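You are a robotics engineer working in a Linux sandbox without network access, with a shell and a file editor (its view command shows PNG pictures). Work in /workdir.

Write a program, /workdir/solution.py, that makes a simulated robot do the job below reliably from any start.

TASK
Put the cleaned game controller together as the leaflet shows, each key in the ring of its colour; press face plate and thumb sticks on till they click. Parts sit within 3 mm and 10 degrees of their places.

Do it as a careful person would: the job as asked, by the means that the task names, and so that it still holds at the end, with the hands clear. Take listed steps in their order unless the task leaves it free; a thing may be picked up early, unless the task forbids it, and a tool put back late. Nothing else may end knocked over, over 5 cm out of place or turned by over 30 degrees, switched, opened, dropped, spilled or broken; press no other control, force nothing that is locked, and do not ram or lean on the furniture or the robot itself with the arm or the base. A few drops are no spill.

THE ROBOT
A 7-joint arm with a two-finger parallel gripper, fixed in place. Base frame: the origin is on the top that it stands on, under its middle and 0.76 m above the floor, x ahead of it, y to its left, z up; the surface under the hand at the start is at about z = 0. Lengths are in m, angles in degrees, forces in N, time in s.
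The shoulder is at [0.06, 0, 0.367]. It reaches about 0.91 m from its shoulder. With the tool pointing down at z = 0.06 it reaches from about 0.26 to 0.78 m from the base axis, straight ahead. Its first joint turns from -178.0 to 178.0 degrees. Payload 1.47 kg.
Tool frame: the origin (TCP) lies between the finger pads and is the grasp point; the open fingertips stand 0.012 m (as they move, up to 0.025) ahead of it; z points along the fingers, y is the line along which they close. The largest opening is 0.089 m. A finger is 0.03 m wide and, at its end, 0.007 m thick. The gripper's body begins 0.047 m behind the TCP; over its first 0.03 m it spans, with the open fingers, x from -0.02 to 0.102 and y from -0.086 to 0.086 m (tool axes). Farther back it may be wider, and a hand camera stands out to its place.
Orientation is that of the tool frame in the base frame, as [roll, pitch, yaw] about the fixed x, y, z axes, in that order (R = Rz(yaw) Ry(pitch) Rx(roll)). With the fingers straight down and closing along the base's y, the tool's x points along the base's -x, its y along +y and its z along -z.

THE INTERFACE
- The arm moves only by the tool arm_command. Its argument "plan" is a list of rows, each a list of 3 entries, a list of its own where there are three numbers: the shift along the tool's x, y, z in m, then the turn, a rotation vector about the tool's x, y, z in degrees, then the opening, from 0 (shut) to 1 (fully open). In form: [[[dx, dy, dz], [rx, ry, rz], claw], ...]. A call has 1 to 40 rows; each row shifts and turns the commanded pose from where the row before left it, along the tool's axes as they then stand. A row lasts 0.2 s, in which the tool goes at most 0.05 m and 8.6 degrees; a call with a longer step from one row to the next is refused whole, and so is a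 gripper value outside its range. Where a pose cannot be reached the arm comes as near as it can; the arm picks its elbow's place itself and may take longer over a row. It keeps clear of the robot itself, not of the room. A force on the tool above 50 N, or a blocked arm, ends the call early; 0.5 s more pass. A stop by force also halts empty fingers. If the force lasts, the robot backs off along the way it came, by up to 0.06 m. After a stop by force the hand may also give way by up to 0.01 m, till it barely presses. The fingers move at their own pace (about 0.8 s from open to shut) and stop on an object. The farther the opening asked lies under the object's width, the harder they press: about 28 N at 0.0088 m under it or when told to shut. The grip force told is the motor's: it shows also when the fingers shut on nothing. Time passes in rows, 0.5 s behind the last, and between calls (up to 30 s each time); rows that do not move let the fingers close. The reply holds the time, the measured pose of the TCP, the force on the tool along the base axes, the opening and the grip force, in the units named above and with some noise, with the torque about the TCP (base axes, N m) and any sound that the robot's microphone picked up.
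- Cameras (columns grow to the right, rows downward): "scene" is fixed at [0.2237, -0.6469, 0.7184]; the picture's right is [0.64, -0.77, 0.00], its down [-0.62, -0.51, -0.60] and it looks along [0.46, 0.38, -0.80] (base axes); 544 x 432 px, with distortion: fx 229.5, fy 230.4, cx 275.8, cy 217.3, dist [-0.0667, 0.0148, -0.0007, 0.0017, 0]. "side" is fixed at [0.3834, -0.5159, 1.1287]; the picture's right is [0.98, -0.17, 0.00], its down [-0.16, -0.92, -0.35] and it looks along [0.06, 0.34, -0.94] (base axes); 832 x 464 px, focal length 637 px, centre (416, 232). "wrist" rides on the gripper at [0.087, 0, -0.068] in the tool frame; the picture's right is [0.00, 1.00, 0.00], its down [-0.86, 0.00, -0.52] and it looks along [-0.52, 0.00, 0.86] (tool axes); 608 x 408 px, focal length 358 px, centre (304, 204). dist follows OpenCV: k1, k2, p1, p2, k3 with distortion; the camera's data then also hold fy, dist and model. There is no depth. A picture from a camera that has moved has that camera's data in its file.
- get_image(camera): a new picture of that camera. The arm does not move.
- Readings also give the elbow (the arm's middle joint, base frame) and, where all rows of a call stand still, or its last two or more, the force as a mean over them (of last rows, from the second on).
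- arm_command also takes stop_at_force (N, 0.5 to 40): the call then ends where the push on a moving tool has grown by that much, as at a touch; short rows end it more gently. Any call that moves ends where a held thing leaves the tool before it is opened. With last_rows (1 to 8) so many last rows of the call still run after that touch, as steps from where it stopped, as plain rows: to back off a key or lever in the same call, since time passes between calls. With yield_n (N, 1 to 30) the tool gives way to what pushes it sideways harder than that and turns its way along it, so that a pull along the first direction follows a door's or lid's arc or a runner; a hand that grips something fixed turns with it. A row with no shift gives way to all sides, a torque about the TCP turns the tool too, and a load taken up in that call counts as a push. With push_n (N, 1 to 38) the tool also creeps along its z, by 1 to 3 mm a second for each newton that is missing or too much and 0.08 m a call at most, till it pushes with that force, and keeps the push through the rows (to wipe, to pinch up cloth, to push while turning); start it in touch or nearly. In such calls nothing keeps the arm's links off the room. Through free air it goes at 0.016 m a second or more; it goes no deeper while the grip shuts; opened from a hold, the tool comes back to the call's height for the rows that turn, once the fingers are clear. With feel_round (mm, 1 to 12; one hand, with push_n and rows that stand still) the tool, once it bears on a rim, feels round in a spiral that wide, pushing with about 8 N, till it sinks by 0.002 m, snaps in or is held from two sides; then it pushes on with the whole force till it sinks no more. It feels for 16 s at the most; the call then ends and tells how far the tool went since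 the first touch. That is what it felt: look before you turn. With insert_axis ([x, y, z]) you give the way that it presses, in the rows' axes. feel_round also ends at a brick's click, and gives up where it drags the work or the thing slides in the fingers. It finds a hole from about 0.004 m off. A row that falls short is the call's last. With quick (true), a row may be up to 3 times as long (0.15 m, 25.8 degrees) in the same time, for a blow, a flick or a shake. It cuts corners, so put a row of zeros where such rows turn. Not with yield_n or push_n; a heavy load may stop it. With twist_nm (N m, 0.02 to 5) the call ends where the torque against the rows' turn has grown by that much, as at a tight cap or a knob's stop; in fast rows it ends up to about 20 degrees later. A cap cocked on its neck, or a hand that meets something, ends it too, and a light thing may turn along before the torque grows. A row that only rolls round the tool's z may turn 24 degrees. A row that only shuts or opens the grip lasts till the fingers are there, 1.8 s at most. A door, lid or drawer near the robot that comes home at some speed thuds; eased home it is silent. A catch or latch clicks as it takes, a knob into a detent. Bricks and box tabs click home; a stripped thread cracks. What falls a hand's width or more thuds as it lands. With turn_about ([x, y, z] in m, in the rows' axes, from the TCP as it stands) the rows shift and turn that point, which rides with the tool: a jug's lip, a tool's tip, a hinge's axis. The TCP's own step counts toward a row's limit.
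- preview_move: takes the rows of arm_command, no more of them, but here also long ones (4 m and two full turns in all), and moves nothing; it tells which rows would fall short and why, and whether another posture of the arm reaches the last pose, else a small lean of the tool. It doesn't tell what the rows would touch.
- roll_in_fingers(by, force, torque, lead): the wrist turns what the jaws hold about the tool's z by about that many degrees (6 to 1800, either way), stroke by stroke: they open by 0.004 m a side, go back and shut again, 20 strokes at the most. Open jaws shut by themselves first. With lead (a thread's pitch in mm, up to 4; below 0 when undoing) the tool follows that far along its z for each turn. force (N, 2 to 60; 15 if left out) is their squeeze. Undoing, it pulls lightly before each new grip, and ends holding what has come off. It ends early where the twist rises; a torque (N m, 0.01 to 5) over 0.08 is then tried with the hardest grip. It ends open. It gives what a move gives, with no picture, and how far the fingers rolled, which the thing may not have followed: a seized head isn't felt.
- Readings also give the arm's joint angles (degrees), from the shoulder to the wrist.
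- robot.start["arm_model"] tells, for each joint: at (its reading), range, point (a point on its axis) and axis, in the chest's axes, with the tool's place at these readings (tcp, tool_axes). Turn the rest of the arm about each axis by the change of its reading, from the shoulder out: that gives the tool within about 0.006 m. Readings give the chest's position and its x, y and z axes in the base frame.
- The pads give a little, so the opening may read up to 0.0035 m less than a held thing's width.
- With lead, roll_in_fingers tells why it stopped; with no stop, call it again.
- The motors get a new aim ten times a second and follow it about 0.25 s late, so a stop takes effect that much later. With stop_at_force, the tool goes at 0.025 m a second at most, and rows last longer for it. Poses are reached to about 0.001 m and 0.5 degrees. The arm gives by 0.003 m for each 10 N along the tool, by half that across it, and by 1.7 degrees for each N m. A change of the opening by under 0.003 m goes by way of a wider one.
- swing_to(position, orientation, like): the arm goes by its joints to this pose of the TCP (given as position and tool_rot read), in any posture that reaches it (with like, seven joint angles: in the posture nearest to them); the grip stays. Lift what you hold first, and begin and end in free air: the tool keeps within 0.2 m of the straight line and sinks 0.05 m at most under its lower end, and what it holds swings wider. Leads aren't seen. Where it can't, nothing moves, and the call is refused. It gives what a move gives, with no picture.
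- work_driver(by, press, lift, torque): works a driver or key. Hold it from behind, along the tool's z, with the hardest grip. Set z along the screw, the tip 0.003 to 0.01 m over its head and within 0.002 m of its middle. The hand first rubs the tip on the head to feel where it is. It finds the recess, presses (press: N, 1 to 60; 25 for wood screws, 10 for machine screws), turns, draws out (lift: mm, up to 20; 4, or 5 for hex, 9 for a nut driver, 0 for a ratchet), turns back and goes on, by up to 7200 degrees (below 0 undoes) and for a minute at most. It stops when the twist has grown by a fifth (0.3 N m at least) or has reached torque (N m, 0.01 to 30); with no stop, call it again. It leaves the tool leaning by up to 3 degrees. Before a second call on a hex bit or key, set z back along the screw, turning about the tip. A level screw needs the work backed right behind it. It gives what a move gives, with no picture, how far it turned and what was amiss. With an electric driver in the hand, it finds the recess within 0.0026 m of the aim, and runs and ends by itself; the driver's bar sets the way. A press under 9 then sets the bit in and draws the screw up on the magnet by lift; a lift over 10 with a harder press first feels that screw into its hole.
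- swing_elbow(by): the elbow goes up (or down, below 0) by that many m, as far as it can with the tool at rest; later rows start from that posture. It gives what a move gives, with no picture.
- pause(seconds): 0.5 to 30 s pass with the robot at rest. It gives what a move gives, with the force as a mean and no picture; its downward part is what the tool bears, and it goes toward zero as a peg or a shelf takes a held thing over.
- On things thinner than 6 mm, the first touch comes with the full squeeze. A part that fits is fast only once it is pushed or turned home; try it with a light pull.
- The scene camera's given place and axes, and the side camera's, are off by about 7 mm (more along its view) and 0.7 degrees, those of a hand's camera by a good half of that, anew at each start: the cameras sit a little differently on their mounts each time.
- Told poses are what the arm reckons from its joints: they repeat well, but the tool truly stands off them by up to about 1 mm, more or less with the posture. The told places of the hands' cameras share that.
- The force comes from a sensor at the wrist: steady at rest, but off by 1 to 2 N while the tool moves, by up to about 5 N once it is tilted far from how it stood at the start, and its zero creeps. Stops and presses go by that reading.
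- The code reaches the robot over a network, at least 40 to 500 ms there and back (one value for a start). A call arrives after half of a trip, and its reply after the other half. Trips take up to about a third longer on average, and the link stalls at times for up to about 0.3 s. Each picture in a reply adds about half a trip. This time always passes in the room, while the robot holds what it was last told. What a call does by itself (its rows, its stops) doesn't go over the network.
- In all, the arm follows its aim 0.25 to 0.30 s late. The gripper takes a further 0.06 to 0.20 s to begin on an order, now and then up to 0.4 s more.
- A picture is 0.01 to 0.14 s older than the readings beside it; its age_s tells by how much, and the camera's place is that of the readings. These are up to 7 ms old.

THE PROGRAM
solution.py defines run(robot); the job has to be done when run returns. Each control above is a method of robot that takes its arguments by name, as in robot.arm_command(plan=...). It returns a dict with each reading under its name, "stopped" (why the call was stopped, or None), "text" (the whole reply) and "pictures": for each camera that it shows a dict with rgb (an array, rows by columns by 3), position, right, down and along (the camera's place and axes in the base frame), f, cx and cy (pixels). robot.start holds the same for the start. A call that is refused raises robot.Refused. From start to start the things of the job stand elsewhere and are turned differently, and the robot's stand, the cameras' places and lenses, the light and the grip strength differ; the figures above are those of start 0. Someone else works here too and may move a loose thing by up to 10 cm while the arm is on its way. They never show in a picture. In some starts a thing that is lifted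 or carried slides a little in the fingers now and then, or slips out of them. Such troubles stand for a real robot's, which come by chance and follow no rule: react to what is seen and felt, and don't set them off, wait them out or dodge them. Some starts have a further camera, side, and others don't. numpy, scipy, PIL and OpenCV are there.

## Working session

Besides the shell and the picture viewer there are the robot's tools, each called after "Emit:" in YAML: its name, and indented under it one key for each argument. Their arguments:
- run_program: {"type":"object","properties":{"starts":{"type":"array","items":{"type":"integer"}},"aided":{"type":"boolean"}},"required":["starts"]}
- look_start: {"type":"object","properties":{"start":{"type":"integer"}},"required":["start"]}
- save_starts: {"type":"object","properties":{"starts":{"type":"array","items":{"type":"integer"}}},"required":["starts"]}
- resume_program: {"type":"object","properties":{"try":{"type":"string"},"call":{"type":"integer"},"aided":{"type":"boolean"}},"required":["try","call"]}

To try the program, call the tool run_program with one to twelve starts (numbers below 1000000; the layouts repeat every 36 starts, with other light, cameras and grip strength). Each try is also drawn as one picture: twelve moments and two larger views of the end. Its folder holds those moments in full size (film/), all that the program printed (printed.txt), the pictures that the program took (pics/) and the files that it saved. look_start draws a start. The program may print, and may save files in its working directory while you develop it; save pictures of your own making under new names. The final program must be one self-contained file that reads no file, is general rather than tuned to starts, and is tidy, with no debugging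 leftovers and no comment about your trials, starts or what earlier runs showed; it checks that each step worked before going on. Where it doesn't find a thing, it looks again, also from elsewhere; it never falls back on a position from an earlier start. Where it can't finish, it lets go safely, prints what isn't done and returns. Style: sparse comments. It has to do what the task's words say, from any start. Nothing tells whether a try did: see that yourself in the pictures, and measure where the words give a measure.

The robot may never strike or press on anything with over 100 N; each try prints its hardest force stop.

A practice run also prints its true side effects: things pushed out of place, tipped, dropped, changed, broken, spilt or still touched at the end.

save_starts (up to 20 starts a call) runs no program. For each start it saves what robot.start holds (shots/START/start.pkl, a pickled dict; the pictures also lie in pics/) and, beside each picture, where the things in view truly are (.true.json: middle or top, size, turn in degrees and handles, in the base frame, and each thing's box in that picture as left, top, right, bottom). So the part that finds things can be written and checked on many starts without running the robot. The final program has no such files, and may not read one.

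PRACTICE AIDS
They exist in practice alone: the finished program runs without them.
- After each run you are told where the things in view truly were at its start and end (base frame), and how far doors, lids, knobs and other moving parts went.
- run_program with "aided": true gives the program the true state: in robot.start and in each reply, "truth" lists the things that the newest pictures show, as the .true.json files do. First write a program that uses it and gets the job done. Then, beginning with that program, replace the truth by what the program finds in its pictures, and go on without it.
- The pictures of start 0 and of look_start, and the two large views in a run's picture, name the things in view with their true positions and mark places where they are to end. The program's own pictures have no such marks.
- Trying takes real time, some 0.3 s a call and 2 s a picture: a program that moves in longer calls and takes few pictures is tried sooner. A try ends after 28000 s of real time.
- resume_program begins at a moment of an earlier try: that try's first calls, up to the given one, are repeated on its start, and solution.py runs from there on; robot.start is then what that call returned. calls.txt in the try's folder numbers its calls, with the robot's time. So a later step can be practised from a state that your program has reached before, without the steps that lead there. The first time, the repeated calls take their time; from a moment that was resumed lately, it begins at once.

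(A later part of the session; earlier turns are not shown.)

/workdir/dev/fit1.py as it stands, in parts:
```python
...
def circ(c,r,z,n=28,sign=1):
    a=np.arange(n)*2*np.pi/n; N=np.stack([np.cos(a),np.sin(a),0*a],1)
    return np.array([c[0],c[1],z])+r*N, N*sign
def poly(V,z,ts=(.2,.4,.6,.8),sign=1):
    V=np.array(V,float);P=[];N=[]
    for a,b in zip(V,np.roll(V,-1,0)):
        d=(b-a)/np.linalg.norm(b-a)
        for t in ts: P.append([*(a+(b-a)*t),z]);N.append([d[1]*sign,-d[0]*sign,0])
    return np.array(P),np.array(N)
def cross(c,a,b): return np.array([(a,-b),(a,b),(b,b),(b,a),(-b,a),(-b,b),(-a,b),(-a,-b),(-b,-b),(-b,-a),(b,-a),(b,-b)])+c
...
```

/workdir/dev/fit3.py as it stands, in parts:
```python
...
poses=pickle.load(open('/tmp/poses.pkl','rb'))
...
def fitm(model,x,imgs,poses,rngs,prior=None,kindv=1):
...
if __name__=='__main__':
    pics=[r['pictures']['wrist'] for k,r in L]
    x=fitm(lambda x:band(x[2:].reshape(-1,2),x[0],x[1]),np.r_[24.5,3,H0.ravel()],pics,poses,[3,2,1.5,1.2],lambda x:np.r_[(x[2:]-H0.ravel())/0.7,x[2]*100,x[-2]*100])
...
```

```bash
mkdir -p /workdir/src; cd /workdir; cat > dev/fit4.py <<'E'
import sys; sys.path.insert(0,'dev')
from fit3 import *
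LL=pickle.load(open('runs/004_start2/log.pkl','rb'))[9:]
H=np.load('/tmp/H.npy')
Rm=Rot.from_euler('xyz',[-31.07,0,90],degrees=True).as_matrix()@Rot.from_rotvec([-.41,.24,.5],degrees=True).as_matrix(); tm=np.array([87.17,1.35,-63.93])/1000
O=np.array([0.3620,0.0470,0]);Rs=Rz(-45)
pics=[r['pictures']['wrist'] for k,r in LL];P0=[]
for k,r in LL:
    a=r['arm'];Rt=Rot.from_euler('xyz',a['tool_rot'],degrees=True).as_matrix()
    P0.append((Rs.T@Rt@Rm,Rs.T@(np.array(a['position'])+Rt@tm-O)))
def pm(x):
    G=[poly(outline(H),0,ts=(.25,.75))];G[0]=(G[0][0]+G[0][1]*x[4],G[0][1])
    for d in ((1,0),(0,1),(-1,0),(0,-1)): G.append(circ((50+13.5*d[0],x[9]+13.5*d[1]),x[5],0,sign=-1))
    for s in (1,-1): G.append(circ((19*s,x[10]),x[6],0,sign=-1))
    G.append(poly(cross((-50,x[9]),x[7],x[8]),0,sign=-1))
    R=Rz(x[3]);return (np.vstack([g[0] for g in G])@R.T+x[:3])/1000,np.vstack([g[1] for g in G])@R.T
for i in range(3):
    x=fitm(pm,np.array([0,0,15,0,0,6.2,6.2,14,5.2,19.15,-1.]),pics[i:i+1],P0[i:i+1],[4,3,2,1.5,1.2],lambda x:np.r_[x[4]*100])
    print(np.round(x,2))
im=cv2.resize(gam(pics[1]['rgb'][90:280,130:470])[...,::-1],None,fx=4,fy=4,interpolation=cv2.INTER_CUBIC);cv2.imwrite('/tmp/m.png',im)
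E
python3 dev/fit4.py
cat > src/a_core.py <<'E'
"""Assembles the game controller: battery, motors, cross key, push keys, face plate, thumb sticks.

Lengths are in mm and angles in degrees; poses are 4x4 matrices.
"""
import itertools

import cv2
import numpy as np
from scipy.ndimage import gaussian_filter1d
from scipy.optimize import least_squares
from scipy.spatial.transform import Rotation


class Trouble(Exception):
    """A step did not work and may be tried again."""


# ---------------------------------------------------------------- geometry

UP = np.array([0.0, 0.0, 1.0])


def pose(shift=(0, 0, 0), turn=(0, 0, 0)):
    T = np.eye(4)
    T[:3, :3] = Rotation.from_rotvec(np.asarray(turn, float), degrees=True).as_matrix()
    T[:3, 3] = shift
    return T


def inv(T):
    out = np.eye(4)
    out[:3, :3] = T[:3, :3].T
    out[:3, 3] = -T[:3, :3].T @ T[:3, 3]
    return out


def apply(T, points):
    return np.asarray(points, float) @ T[:3, :3].T + T[:3, 3]


def turn_of(T):
    return Rotation.from_matrix(T[:3, :3]).as_rotvec(degrees=True)


def nudged(T, shift=(0, 0, 0), turn=(0, 0, 0)):
    """T turned about its own origin and shifted, both along the base axes."""
    out = pose(T[:3, 3] + shift, turn)
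    out[:3, :3] = out[:3, :3] @ T[:3, :3]
    return out


def offset(A, B):
    """The shift and turn that nudge A onto B."""
    return np.r_[B[:3, 3] - A[:3, 3], turn_of(B @ inv(A))]


def norm(v):
    return np.linalg.norm(v, axis=-1)


def unit(v):
    return v / np.maximum(norm(v), 1e-9)[..., None]


def bearing(v):
    return np.degrees(np.arctan2(v[1], v[0]))


def toward(angle):
    return np.array([np.cos(np.radians(angle)), np.sin(np.radians(angle)), 0.0])


def wrap(angle, period=360):
    return (angle + period / 2) % period - period / 2


def lean_of(T):
    return np.degrees(np.arccos(np.clip(T[2, 2], -1, 1)))


def circle(radius, centre=(0, 0), n=24):
    a = np.arange(n) * 2 * np.pi / n
    return radius * np.c_[np.cos(a), np.sin(a)] + centre


def rectangle(a, b, centre=(0, 0)):
    return np.array([(a, -b), (a, b), (-a, b), (-a, -b)], float) + centre


def plus(a, b, centre=(0, 0)):
    arm = np.array([(a, -b), (a, b), (b, b)], float)
    quarter = np.array([[0, 1], [-1, 0]])
    return np.vstack([arm @ np.linalg.matrix_power(quarter, k) for k in range(4)]) + centre


def level(outline, z):
    return np.c_[outline, np.full(len(outline), float(z))]


def prism(outline, z0, z1):
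    return np.vstack([level(outline, z0), level(outline, z1)])


def corners(box):
    return np.array(list(itertools.product(box[0:2], box[2:4], box[4:6])), float)


def along(loop, spacing):
    """Points spread along a closed polyline, and its direction at each."""
    side = np.roll(loop, -1, 0) - loop
    ends = np.cumsum(norm(side))
    n = max(4, int(round(ends[-1] / spacing)))
    s = (np.arange(n) + 0.5) * ends[-1] / n
    k = np.searchsorted(ends, s)
    return loop[k] + side[k] - unit(side[k]) * (ends[k] - s)[:, None], unit(side[k])


def skin(outline, z0, z1, spacing):
    """Points over the sides and the top of an upright convex prism."""
    rim = np.vstack([outline, along(outline, spacing)[0]])
    middle = outline.mean(0)
    rings = int(norm(rim - middle).max() / spacing) + 1
    top = [level(middle + (rim - middle) * k / rings, z1) for k in range(rings)]
    return np.vstack(top + [level(rim, z) for z in np.linspace(z0, z1, int((z1 - z0) / spacing) + 2)])


# ---------------------------------------------------------------- the arm

SHOULDER = np.array([60.0, 0.0, 367.0])
FULL_OPEN = 88.8
CAMERA_MOUNT = pose((87, 0, -68)) @ pose(turn=(0, 0, 90)) @ pose(turn=(-31.1, 0, 0))
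OVERHEAD = 31.1  # the tool's tilt at which its camera looks straight down


def tool_pose(position, heading, tilt=0.0):
    """Fingers down, camera facing `heading`; a positive tilt leans the hand that way too."""
    return pose(position, (0, 0, heading)) @ pose(turn=(0, 180 + tilt, 0))


def heading_of(T):
    return bearing(T[:3, 1]) - 90


def tilt_of(T):
    return np.degrees(np.arctan2(T[2, 0], -T[2, 2]))


def polar(T):
    """Radius and bearing from the shoulder, height, heading against that bearing, tilt."""
    v = T[:3, 3] - SHOULDER
    return np.array([norm(v[:2]), bearing(v), T[2, 3], (heading_of(T) - bearing(v)) % 360, tilt_of(T)])


def unpolar(q):
    return tool_pose(SHOULDER * (1, 1, 0) + q[0] * toward(q[1]) + q[2] * UP, q[1] + q[3], q[4])


def sweep(q0, q1, step=35.0):
    """Poses from q0 to q1 round the base; the wrist never passes its end stop."""
    d = np.abs(q1 - q0)
    length = norm([d[0], np.radians(d[1]) * max(q0[0], q1[0]), d[2]])
    angle = np.hypot(q1[1] + q1[3] - q0[1] - q0[3], d[4])
    n = int(max(length / step, angle / 7.5)) + 1
    return [unpolar(q0 + (q1 - q0) * k / n) for k in range(1, n + 1)]


def line(A, B, step=35.0):
    d = offset(A, B)
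    n = int(max(norm(d[:3]) / step, norm(d[3:]) / 7.5)) + 1
    return [nudged(A, d[:3] * k / n, d[3:] * k / n) for k in range(1, n + 1)]


def tip_reach(opening):
    """How far the fingertips stand ahead of the TCP."""
    return np.interp(opening, [0, 15, 27, 40, 53, 62, 71, 80, 88.8],
                     [24.8, 25.3, 25.1, 24.1, 22.3, 20.6, 18.5, 15.7, 12.2])


def finger_boxes(opening):
    w, tip = opening / 2, tip_reach(opening)
    right = [(-16, 16, w, w + 7, tip - 18, tip), (-16, 16, w, w + 13, tip - 50, tip - 18),
             (-14, 14, w, w + 24, tip - 66, tip - 46)]
    return right + [(a, b, -d, -c, e, f) for a, b, c, d, e, f in right]


def hand_boxes(opening):
    links = 62 + 0.28 * opening
    return np.array(finger_boxes(opening) + [
        (-14, 14, -links, links, -100, -42), (-24, 24, -52, 52, -85, -47), (-38, 38, -55, 55, -150, -85),
        (-60, -30, -24, 24, -128, -83), (30, 90, -8, 8, -130, -85), (73, 113, -16, 16, -102, -58),
        (-46, 46, -62, 62, -180, -150), (-48, 48, -48, 48, -295, -180)])


def wrist_centre(T):
    z = T[:3, 2]
    flange = T[:3, 3] - 247 * z
    out = toward(bearing(flange - SHOULDER))
    return flange - 76 * unit(out - z * (out @ z))


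def in_reach(T):
    return norm(wrist_centre(T) - SHOULDER) < 632 and 18 < polar(T)[3] < 342


class Arm:
    def __init__(self, robot):
        self.robot = robot
        self.read(robot.start)
        self.asked = self.opening

    def read(self, reply):
        self.reply = reply
        self.tool = pose(np.array(reply["position"]) * 1000)
        self.tool[:3, :3] = Rotation.from_euler("xyz", reply["tool_rot"], degrees=True).as_matrix()
        self.opening = reply["width"] * 1000
        self.joints = np.array(reply["joint angles"])
        return reply

    def rows(self, poses):
        claw = float(np.clip(self.asked / FULL_OPEN, 0, 1))
        steps = [inv(A) @ B for A, B in zip([self.tool] + poses, poses)]
        return [[(S[:3, 3] / 1000).tolist(), turn_of(S).tolist(), claw] for S in steps]

    def follow(self, poses, **guards):
        """Moves through the poses; tells whether a guard ended the move at a touch."""
        rows = self.rows(poses)
        for k in range(0, len(rows), 40):
            reply = self.read(self.robot.arm_command(plan=rows[k:k + 40], **guards))
            stopped = reply["stopped"]
            if stopped and guards and "as was asked" in stopped:
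                return True
            if stopped:
                raise Trouble(stopped)
            if "out of reach" in reply["text"] and norm(offset(self.tool, poses[:k + 40][-1])[:3]) > 4:
                raise Trouble("a pose is out of reach")
        return False

    def straight(self, goal, step=35.0, **guards):
        return self.follow(line(self.tool, goal, step), **guards)

    def shift(self, by, step=35.0, **guards):
        return self.straight(nudged(self.tool, by), step, **guards)

    def grip(self, opening):
        self.asked = opening
        self.follow([self.tool] * 3)

    def settle(self, goal, back=UP, within=0.12):
        """Reaches the goal exactly: coming in the same way each time cancels the joints' friction."""
        for _ in range(5):
            aside = 3 * toward(polar(goal)[1] + 90)
            self.follow(line(self.tool, nudged(goal, 6 * back + aside, (0, 0, 1.5)))
                        + [nudged(goal, h * back) for h in (6, 6, 4, 2, 0, 0)])
            error = offset(self.tool, goal)
            if norm(error[:2]) < within and abs(error[2]) < 2 * within and norm(error[3:]) < 2 * within:
                return

    def polar(self):
        q = polar(self.tool)
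        q[3] += 360 * round((180 - self.joints[6] - q[3]) / 360)
        return q

    def twisted(self):
        return max(abs(self.joints[2]), abs(self.joints[4])) > 50

    def untwist(self):
        """Brings the elbow back over the line from shoulder to hand."""
        q = polar(self.tool)
        angles = Rotation.from_matrix(self.tool[:3, :3]).as_euler("xyz", degrees=True)
        try:
            self.read(self.robot.swing_to(position=(self.tool[:3, 3] / 1000).tolist(), orientation=angles.tolist(),
                                          like=[q[1], 0, 0, 140, 0, 40, 180 - q[3]]))
        except self.robot.Refused:
            pass
E
cat > src/b_vision.py <<'E'


# ---------------------------------------------------------------- pictures and edge fitting

class Picture:
    """A wrist picture with the tool pose at which it was taken."""

    def __init__(self, data, tool, opening, mount):
        self.rgb = np.asarray(data["rgb"], np.float32)
        self.f, self.centre = data["f"], np.array([data["cx"], data["cy"]])
        self.tool, self.opening = tool, opening
        self.use_mount(mount)

    def use_mount(self, mount):
        self.camera = self.tool @ mount
        self.to_camera = inv(self.camera)
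        self.eye = self.camera[:3, 3]
        self.fingers = self.mask([apply(self.tool, corners(b)) for b in finger_boxes(self.opening)], 2)

    def project(self, points):
        p = apply(self.to_camera, points)
        return self.centre + self.f * p[..., :2] / np.maximum(p[..., 2:], 5.0)

    def on_level(self, pixel, z):
        ray = self.camera[:3, :3] @ np.r_[(pixel - self.centre) / self.f, 1]
        return self.eye + ray * (z - self.eye[2]) / ray[2]

    def mask(self, pieces, grow=0):
        """The pixels covered by convex pieces."""
        out = np.zeros(self.rgb.shape[:2], np.uint8)
        for piece in pieces:
            hull = cv2.convexHull(np.round(self.project(piece) * 8).astype(np.int32))
            cv2.fillConvexPoly(out, hull, 1, shift=3)
        return cv2.dilate(out, np.ones((2 * grow + 1,) * 2, np.uint8)) > 0

    def sample(self, image, pixels, border=0):
        pixels = np.asarray(pixels, np.float32)
        return cv2.remap(image, pixels[..., 0], pixels[..., 1], cv2.INTER_LINEAR, borderValue=border)

    def shows(self, pixels, hidden=None):
        hidden = self.fingers if hidden is None else hidden | self.fingers
        h, w = hidden.shape
        u, v = np.round(pixels).astype(int).T
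        inside = (u > 3) & (u < w - 4) & (v > 3) & (v < h - 4)
        return inside & ~hidden[v.clip(0, h - 1), u.clip(0, w - 1)]

    def profiles(self, pixels, normals, steps):
        at = (pixels[:, None] + steps[:, None] * normals[:, None]).astype(np.float32)
        return cv2.remap(self.rgb, at[..., 0], at[..., 1], cv2.INTER_CUBIC, borderMode=cv2.BORDER_REPLICATE)


def find_edges(shape, picture, pixels, normals, reach):
    """Distance along each normal to the best edge within reach, and that edge's strength."""
    steps = np.arange(-reach - 2, reach + 2.01, 0.25)
    slope = shape.slope(picture.profiles(pixels, normals, steps))
    peak = (slope >= np.roll(slope, 1, 1)) & (slope >= np.roll(slope, -1, 1)) & (np.abs(steps) <= reach)
    score = np.where(peak, slope * np.exp(-0.5 * (steps / reach) ** 2), 0)
    row, i = np.arange(len(pixels)), score.argmax(1).clip(1, len(steps) - 2)
    a, b, c = slope[row, i - 1], slope[row, i], slope[row, i + 1]
    return steps[i] + 0.125 * ((a - c) / np.minimum(a - 2 * b + c, -1e-6)).clip(-1, 1), score[row, i]


def fit(shape, start, pictures, spread, reaches=(4, 3, 2, 1.5, 1.5), hide=(), axes=np.eye(3)):
    """Moves a shape from its start pose onto the edges in the pictures.

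    `spread` says how far it may shift and turn along `axes`, `hide` lists pieces that may cover it.
    Gives the pose and the share of the shape's edges that were found there.
    """
    T, share = start, 0.0
    basis = np.kron(np.eye(2), axes)
    prior = basis @ np.diag(1 / np.square(np.asarray(spread, float))) @ basis.T
    hidden = [p.mask(hide, 2) for p in pictures]
    for reach in reaches:
        slopes, gaps, found = [], [], []
        for picture, covered in zip(pictures, hidden):
            points, normals = shape.edges(T, picture)
            seen = picture.shows(picture.project(points), covered)
            if seen.sum() < 4:
                continue
            points, normals = points[seen], normals[seen]
            pixels = picture.project(points)
            gap, strength = find_edges(shape, picture, pixels, normals, reach)
            rate = np.stack([((picture.project(points + 0.1 * e) - pixels) * normals).sum(1) * 10
                             for e in np.eye(3)], 1)
            slopes.append(np.c_[rate, np.radians(np.cross(points - T[:3, 3], rate))])
            gaps.append(gap)
            found.append(strength > 1)
        if sum(map(len, gaps)) < 12:
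            return T, 0.0
        J, gap, found = np.vstack(slopes), np.concatenate(gaps), np.concatenate(found)
        drift, step = offset(start, T), np.zeros(6)
        for scale in np.geomspace(reach, 0.15 * reach, 6):
            weight = found / (1 + ((gap - J @ step) / scale) ** 2) / (0.5 * reach) ** 2
            step = np.linalg.solve(J.T @ (J * weight[:, None]) + prior, J.T @ (gap * weight) - prior @ drift)
        T = nudged(T, step[:3], step[3:])
        share = np.mean(found & (np.abs(gap - J @ step) < 0.6))
    return T, share


class Face:
    """The bright top of the shell or the plate, given as loops with the bright side on their left."""

    def __init__(self, loops, spacing=2.0):
        self.points, self.tangents = (np.vstack(x) for x in zip(*(along(loop, spacing) for loop in loops)))

    def edges(self, T, picture):
        points = apply(T, self.points)
        tangent = picture.project(apply(T, self.points + 0.1 * self.tangents)) - picture.project(points)
        return points, unit(tangent[:, ::-1] * (-1, 1))

    @staticmethod
    def slope(colours):
        return -gaussian_filter1d(colours.max(2), 2, axis=1, order=1) / 0.7


def find_drawing(picture, drawing, z):
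    """Where a flat coloured drawing (2 mm a pixel) lies at height z, and how well it matches."""
    def tone(rgb):
        logs = np.log(rgb + 8)
        grey = logs.mean(2)
        return np.dstack([logs - grey[..., None], 0.3 * (grey - cv2.GaussianBlur(grey, (0, 0), 8))])

    middle = picture.on_level(picture.centre, z)
    grid = (np.arange(340) - 170) * 2.0
    pixels = picture.project(middle + np.dstack(np.meshgrid(grid, grid) + (np.zeros((340, 340)),)))
    top_view = tone(picture.sample(cv2.GaussianBlur(picture.rgb, (0, 0), 0.8), pixels, (90, 90, 90)))
    drawing, half = tone(drawing), (len(drawing) - 1) / 2
    best = []
    for yaw in range(0, 360, 4):
        turned = cv2.warpAffine(drawing, cv2.getRotationMatrix2D((half, half), -yaw, 1), drawing.shape[:2],
                                borderMode=cv2.BORDER_REPLICATE)
        _, match, _, at = cv2.minMaxLoc(cv2.matchTemplate(top_view, turned, cv2.TM_CCOEFF_NORMED))
        best.append((match, yaw, *at))
    match, yaw, u, v = max(best)
    return pose(middle * (1, 1, 0) + (2 * (u + half - 170), 2 * (v + half - 170), 0), (0, 0, yaw)), match


def draw(patches):
    image = np.full((360, 360, 3), (55, 85, 120), np.uint8)
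    for outline, colour in patches:
        cv2.fillPoly(image, [np.round(outline * 2 + 179.5).astype(np.int32)], colour)
    return cv2.resize(image, (90, 90), interpolation=cv2.INTER_AREA).astype(np.float32)
E
cat > src/c_things.py <<'E'


# ---------------------------------------------------------------- the controller
# The shell's frame: origin under its middle, x toward the push keys, y away from the grips.

HALF_OUTLINE = np.array([
    (0, -15.6), (19.7, -15.6), (28.1, -16.8), (33.6, -20.3), (39.2, -27.3), (43.1, -32.8), (48.6, -41.3),
    (53.0, -45.8), (58.4, -47.8), (64.7, -48.3), (70.0, -46.7), (73.8, -43.2), (76.9, -37.5), (78.8, -30.0),
    (79.4, -20.3), (79.3, -14.1), (78.8, -3.7), (77.6, 8.5), (76.5, 16.9), (74.8, 26.0), (71.9, 34.0),
    (67.6, 40.5), (62.4, 45.2), (55.9, 48.0), (48.1, 47.9), (39.8, 46.0), (30.0, 44.0), (20.1, 43.1),
    (9.7, 42.3), (0, 42.1)])
OUTLINE = np.vstack([HALF_OUTLINE, HALF_OUTLINE[-2:0:-1] * (-1, 1)])
RIM_POINTS, RIM_TANGENTS = along(OUTLINE, 3.0)
INNER_RIM = RIM_POINTS + 2.75 * RIM_TANGENTS[:, ::-1] * (-1, 1)
RINGS = [(36.5, 19.15), (63.5, 19.15), (50.0, 32.65), (50.0, 5.65)]
POSTS = [(-19.0, -1.0), (19.0, -1.0)]
WELLS = [(-62.0, -28.9), (62.0, -28.9)]
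BAY, CROSS = (0.0, 25.0), (-50.0, 19.15)
MAT_TOP, BOARD, RIM, PLATE_THICK = 6.0, 12.0, 18.0, 9.0

SHELL = Face([level(OUTLINE, RIM), level(INNER_RIM[::-1], RIM),
              level(plus(15.8, 7.0, CROSS), 17.6), level(plus(13.95, 5.1, CROSS)[::-1], 17.6)]
             + [level(circle(7.7, c), 17.7) for c in RINGS] + [level(circle(5.65, c)[::-1], 17.7) for c in RINGS]
             + [level(rectangle(7.1, 7.1, c), 17.4) for c in POSTS])
PLATE_HOLES = [circle(6.1, c) for c in RINGS + POSTS] + [plus(14.2, 5.2, CROSS)]
PLATE = Face([level(OUTLINE, PLATE_THICK)] + [level(hole[::-1], PLATE_THICK) for hole in PLATE_HOLES])
SHELL_DRAWING = draw([(OUTLINE, (165, 165, 165)), (INNER_RIM, (45, 95, 55))]
                     + [(rectangle(7, 7, c), (165, 165, 165)) for c in POSTS]
                     + [(rectangle(18, 10, BAY), (100, 100, 100))] + [(circle(8.5, c), (90, 90, 90)) for c in WELLS])
PLATE_DRAWING = draw([(OUTLINE, (165, 165, 165))] + [(hole, (30, 45, 65)) for hole in PLATE_HOLES])


# ---------------------------------------------------------------- the bench round the shell

MAT = rectangle(270, 110, (0, 6))


def bench_points():
    """What the hand must keep off, in the shell's frame: the fixtures, and the space beyond the mat."""
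    slant = [(x, -35 + 0.57 * z, z) for x in np.arange(285, 560, 12) for z in np.linspace(0, 265, 28)]
    flank = [(285, y, z) for z in np.linspace(0, 265, 28) for y in np.arange(-35 + 0.57 * z, 160, 10)]
    tall = [slant, flank, skin(rectangle(90, 62, (-5, 241)), 0, 147, 15), skin(circle(38, (-165, 181)), 0, 12, 12),
            skin(circle(18, (-165, 181)), 0, 90, 12), skin(circle(45, (-235, 281)), 0, 185, 15),
            skin(circle(135, (-400, 221)), 0, 100, 20), skin(rectangle(85, 60, (245, 196)), 0, 21, 10)]
    low = [skin(rectangle(88, 52), 6, 26, 8), skin(rectangle(68, 11, (182, -59)), 6, 11, 4)]
    low += [skin(circle(1.5, (x, 66), 4), 6, 16, 3) for x in (135, 185)]
    return np.vstack(tall) - (0, 0, MAT_TOP), np.vstack(low) - (0, 0, MAT_TOP)


ROBOT_BASE = np.vstack([skin(rectangle(142, 172, (0, 30)), 68, 100, 14), skin(circle(70, (60, 0)), 100, 420, 20)])


class Room:
    """Obstacles as points, each with the margin that the hand keeps from it."""

    def __init__(self, shell, things=()):
        self.shell = shell
        tall, low = bench_points()
        groups = [(apply(shell, tall), 7), (apply(shell, low), 1.5), (ROBOT_BASE, 12)] + [(t, 2) for t in things]
        self.points = np.vstack([g for g, _ in groups])
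        self.margins = np.concatenate([np.full(len(g), m) for g, m in groups])

    def over_mat(self, points):
        """How far points lie inside the mat's edge."""
        p = apply(inv(self.shell), points)[..., :2]
        return np.minimum(MAT[1] - p, p - MAT[3]).min(-1)

    def floor(self, points):
        return np.where(self.over_mat(points) > 0, MAT_TOP, 0.0)

    def clearance(self, tool, opening, load=()):
        boxes = np.vstack([hand_boxes(opening), *load])
        low, high = boxes[:, 0::2], boxes[:, 1::2]
        p = apply(inv(tool), self.points)
        near = ((p > low.min(0) - 35) & (p < high.max(0) + 35)).all(1)
        p = p[near, None]
        beyond = np.maximum(low - p, p - high)
        gaps = norm(beyond.clip(0)) + beyond.max(2).clip(None, 0) - self.margins[near, None]
        ends = apply(tool, np.vstack([corners(b) for b in boxes]))
        ground = (ends[:, 2] - np.where(self.over_mat(ends) > -8, MAT_TOP, 0)).min()
        return min(gaps.min(initial=20.0), 8 * (ground - 1), 670 - ends[:, 2].max())
E
cat > src/d_job.py <<'E'


# ---------------------------------------------------------------- the job

LOOSE = (20, 20, 20, 5, 5, 5)


class Job:
    def __init__(self, robot):
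        self.robot, self.arm = robot, Arm(robot)
        self.mount = CAMERA_MOUNT
        self.shell = None

    def picture(self):
        data = self.robot.get_image(camera="wrist")["pictures"]["wrist"]
        return Picture(data, self.arm.tool, self.arm.opening, self.mount)

    def room(self):
        return Room(self.shell)

    def route(self, goal, room, load=()):
        """A clear path to the goal: direct, or turning over the open bench."""
        here, there = self.arm.polar(), polar(goal)
        opening = max(self.arm.opening, self.arm.asked)
        least = min(4.0, *(room.clearance(T, opening, load) - 0.5 for T in (self.arm.tool, goal)))
        hub = polar(self.shell @ pose((20, -90, 0)))
        hub[0] = np.clip(hub[0], 340, 450)
        for rise in (0, 30, 80):
            z = max(here[2], there[2]) + rise
            above = [np.r_[q[:2], z, q[3:]] for q in (here, there)]
            turning = [np.r_[hub[:2], z, q[3:]] for q in (here, there)]
            for via in ([], above, [above[0], turning[0], above[1]], [above[0], turning[1], above[1]],
                        [above[0], *turning, above[1]]):
                stops = [here, *via, there]
                path = [T for a, b in zip(stops, stops[1:]) if norm(b - a) > 0.01 for T in sweep(a, b)]
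                fine = [T for a, b in zip(stops, stops[1:]) for T in sweep(a, b, 15)]
                if all(room.clearance(T, opening, load) >= least for T in fine):
                    return path or [goal]
        raise Trouble("no clear way for the hand")

    def travel(self, goal, room=None, load=()):
        self.arm.follow(self.route(goal, room or self.room(), load) + [goal])

    def viewpoint(self, target, distance, heading, tilt):
        T = tool_pose((0, 0, 0), heading, tilt)
        return nudged(T, target - apply(T @ self.mount, (0, 0, distance)))

    def look(self, target, distance, heading=None, tilt=OVERHEAD):
        """Takes a picture of the target from the free pose nearest to the wished one."""
        room, options = self.room(), []
        wish = heading_of(self.arm.tool) if heading is None else heading
        for turn, lean, extra in itertools.product(range(-180, 180, 15), (0, -15, -30, -45), (0, 40)):
            T = self.viewpoint(target, distance + extra, wish + turn, tilt + lean)
            q = polar(T)
            cramped = max(0, 260 - norm((wrist_centre(T) - SHOULDER)[:2]))
            effort = abs(turn) * 2 if heading is not None else abs(q[3] - self.arm.polar()[3]) / 3
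            if in_reach(T):
                options.append((effort + 2 * abs(lean) + extra + cramped / 2, T))
        for _, T in sorted(options, key=lambda o: o[0]):
            if room.clearance(T, self.arm.asked) > 10:
                self.travel(T, room)
                return self.picture()
        raise Trouble("no free place to look from")

    def find_shell(self):
        arm = self.arm
        here = arm.polar()
        ready = np.array([330, here[1], 270, 80 if here[3] < 180 else 280, 0])
        inward = np.r_[ready[:3], here[3:]]
        arm.follow(sweep(here, inward) + sweep(inward, ready))
        if arm.twisted():
            arm.untwist()
        for radius, angle in itertools.product((350, 300), (-10, 25, -45, 60, -80, 95)):
            arm.follow(sweep(arm.polar(), np.array([radius, angle, 270, ready[3], 20])) + [])
            picture = self.picture()
            guess, match = find_drawing(picture, SHELL_DRAWING, MAT_TOP + RIM)
            shell, share = fit(SHELL, nudged(guess, MAT_TOP * UP), [picture], (9, 9, 6, 0.5, 0.5, 4))
            print("shell", angle, round(match, 2), round(share, 2))
            if match > 0.4 and share > 0.5:
                self.shell = pose(shell[:3, 3] * (1, 1, 0) + MAT_TOP * UP, (0, 0, bearing(shell[:3, 0])))
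                return
        raise Trouble("the shell is not in sight")

    def calibrate(self):
        """Finds how the camera sits on the hand from views of the shell all round."""
        turns = [(70, 230, OVERHEAD), (80, 160, 0), (150, 160, 0), (190, 170, 25), (230, 160, 0), (300, 160, 0)]
        views = []
        for turn, distance, tilt in turns if self.arm.polar()[3] < 180 else turns[::-1]:
            picture = self.look(apply(self.shell, RIM * UP), distance, polar(self.shell)[1] + turn, tilt)
            guess, _ = find_drawing(picture, SHELL_DRAWING, MAT_TOP + RIM)
            seen, share = fit(SHELL, nudged(guess, MAT_TOP * UP), [picture], LOOSE, (8, 6, 4, 3, 2, 1.5, 1.5))
            print("calib", round(share, 2), np.round(offset(self.shell, seen), 1))
            if share > 0.6:
                views.append((picture.tool, inv(seen) @ picture.camera))
        if len(views) < 4:
            raise Trouble("the shell is not seen well enough to calibrate the camera")

        def unpack(x):
            return CAMERA_MOUNT @ pose(x[:3], x[3:6]), nudged(self.shell, x[6:9], (0, 0, x[9]))

        def misfit(x):
            mount, shell = unpack(x)
            errors = [offset(tool @ mount, shell @ camera) / np.repeat([0.3, 0.1], 3) for tool, camera in views]
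            return np.concatenate(errors + [x[:3] / 5, x[3:6], [x[8] / 0.7]])

        solved = least_squares(misfit, np.zeros(10), loss="soft_l1")
        print("mount", np.round(solved.x, 2), np.round(solved.fun[:-7].reshape(-1, 6) * np.repeat([0.3, 0.1], 3), 2))
        self.mount, self.shell = unpack(solved.x)
E
cat > dev/collect.py <<'E'

import pickle
def run(robot):
    job = Job(robot); log=[]; truth={}
    def note(rep):
        for t in rep.get('truth',[]):
            pass
    orig=job.picture
    last={}
    def picture():
        rep=robot.get_image(camera='wrist'); data=rep['pictures']['wrist']
        last['t']=rep.get('truth',[])
        log.append(dict(tag=last.get('tag'),data=data,tool=job.arm.tool,opening=job.arm.opening,truth=last['t'],joints=job.arm.joints))
        return Picture(data, job.arm.tool, job.arm.opening, job.mount)
    job.picture=picture
    try:
        job.find_shell(); job.calibrate()
        print('shell',np.round(job.shell[:3,3],1),bearing(job.shell[:3,0]))
        yaw=bearing(job.shell[:3,0]); seen=list(robot.start['truth'])
        for xy in ((-140,10),(20,-170),(240,-170),(190,40)):
            last['tag']=('survey',xy); job.look(apply(job.shell,(*xy,0)),300); print(xy,np.round(polar(job.arm.tool)),job.arm.joints)
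            seen=last['t']+[t for t in seen if not any(t['name']==u['name'] and norm(np.array(t['centre'])-u['centre'])<0.005 for u in last['t'])]
        for t in seen:
            if not any(w in t['name'] for w in ('key','motor','stick','battery','plate')): continue
            c=np.array(t['centre'])*1000; last['tag']=('close',t['name'],t['centre'])
            try:
                job.look(c,200 if 'plate' in t['name'] else 150,tilt=20)
                job.look(c,170 if 'plate' in t['name'] else 140,heading_of(job.arm.tool),tilt=-10)
            except Trouble as e: print('TROUBLE',t['name'],e)
            print(t['name'],np.round(polar(job.arm.tool)),job.arm.joints)
    finally:
        pickle.dump(dict(log=log,mount=job.mount,shell=job.shell),open('log.pkl','wb'))
E
cat src/[a-z]_*.py dev/collect.py > solution.py; python3 - <<'E'
import sys,pickle,time; sys.path.insert(0,'/workdir')
from solution import *
L=pickle.load(open('/workdir/runs/004_start2/log.pkl','rb'))
class Rb: pass
for k in (0,4,6,9):
    r=L[k][1]; rb=Rb(); rb.start=r['arm']; a=Arm(rb); p=Picture(r['pictures']['wrist'],a.tool,a.opening,CAMERA_MOUNT)
    t=time.time(); g,m=find_drawing(p,SHELL_DRAWING if k<9 else PLATE_DRAWING,24 if k<9 else 15)
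    T,s=fit(SHELL if k<9 else PLATE,nudged(g,6*UP),[p],LOOSE,(8,6,4,3,2,1.5,1.5)); print(np.round(g[:3,3]),bearing(g[:3,0]),m,np.round(T[:3,3],1),np.round(turn_of(T),2),s,time.time()-t,np.round(polar(a.tool)))
t=time.time();R=Room(T);print(len(R.points),time.time()-t);t=time.time();print(R.clearance(a.tool,80),time.time()-t)
E
```

```text
med 0.07685283720633337
[-0.52 -0.48 14.99  0.03  0.13  6.5   6.47 14.54  5.74 19.16 -0.85]
med 0.08372304451275785
[-0.31 -0.78 15.18  0.03  0.08  6.51  6.52 14.56  5.72 19.18 -0.82]
med 0.07933905630379612
[-0.46 -0.22 15.15  0.09  0.12  6.49  6.5  14.52  5.73 19.13 -0.82]
[492. -83.   0.] -44.00000000000002 0.6780619621276855 [492.6 -83.2   9.5] [ -0.23  -0.12 -44.36] 0.9879227053140096 1.1873955726623535 [461.  -7. 224.  52.  31.]
[491. -84.   0.] -44.00000000000002 0.5930230617523193 [491.5 -83.9   9.3] [ -0.59  -0.39 -44.58] 0.9432367149758454 1.0957057476043701 [430. -13. 130.  58.   0.]
[488. -82.   0.] -44.00000000000002 0.6059215664863586 [488.1 -82.    9.3] [ -0.23   0.53 -44.6 ] 0.967391304347826 1.0463125705718994 [426. -10. 131. 324.   0.]
[363.  45.   0.] -44.00000000000002 0.6314982175827026 [363.4  46.   10.1] [  0.06  -0.17 -44.47] 0.784688995215311 1.063469648361206 [339.  13. 124.  32.  31.]
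11135 0.002804994583129883
20.0 0.0005805492401123047
```

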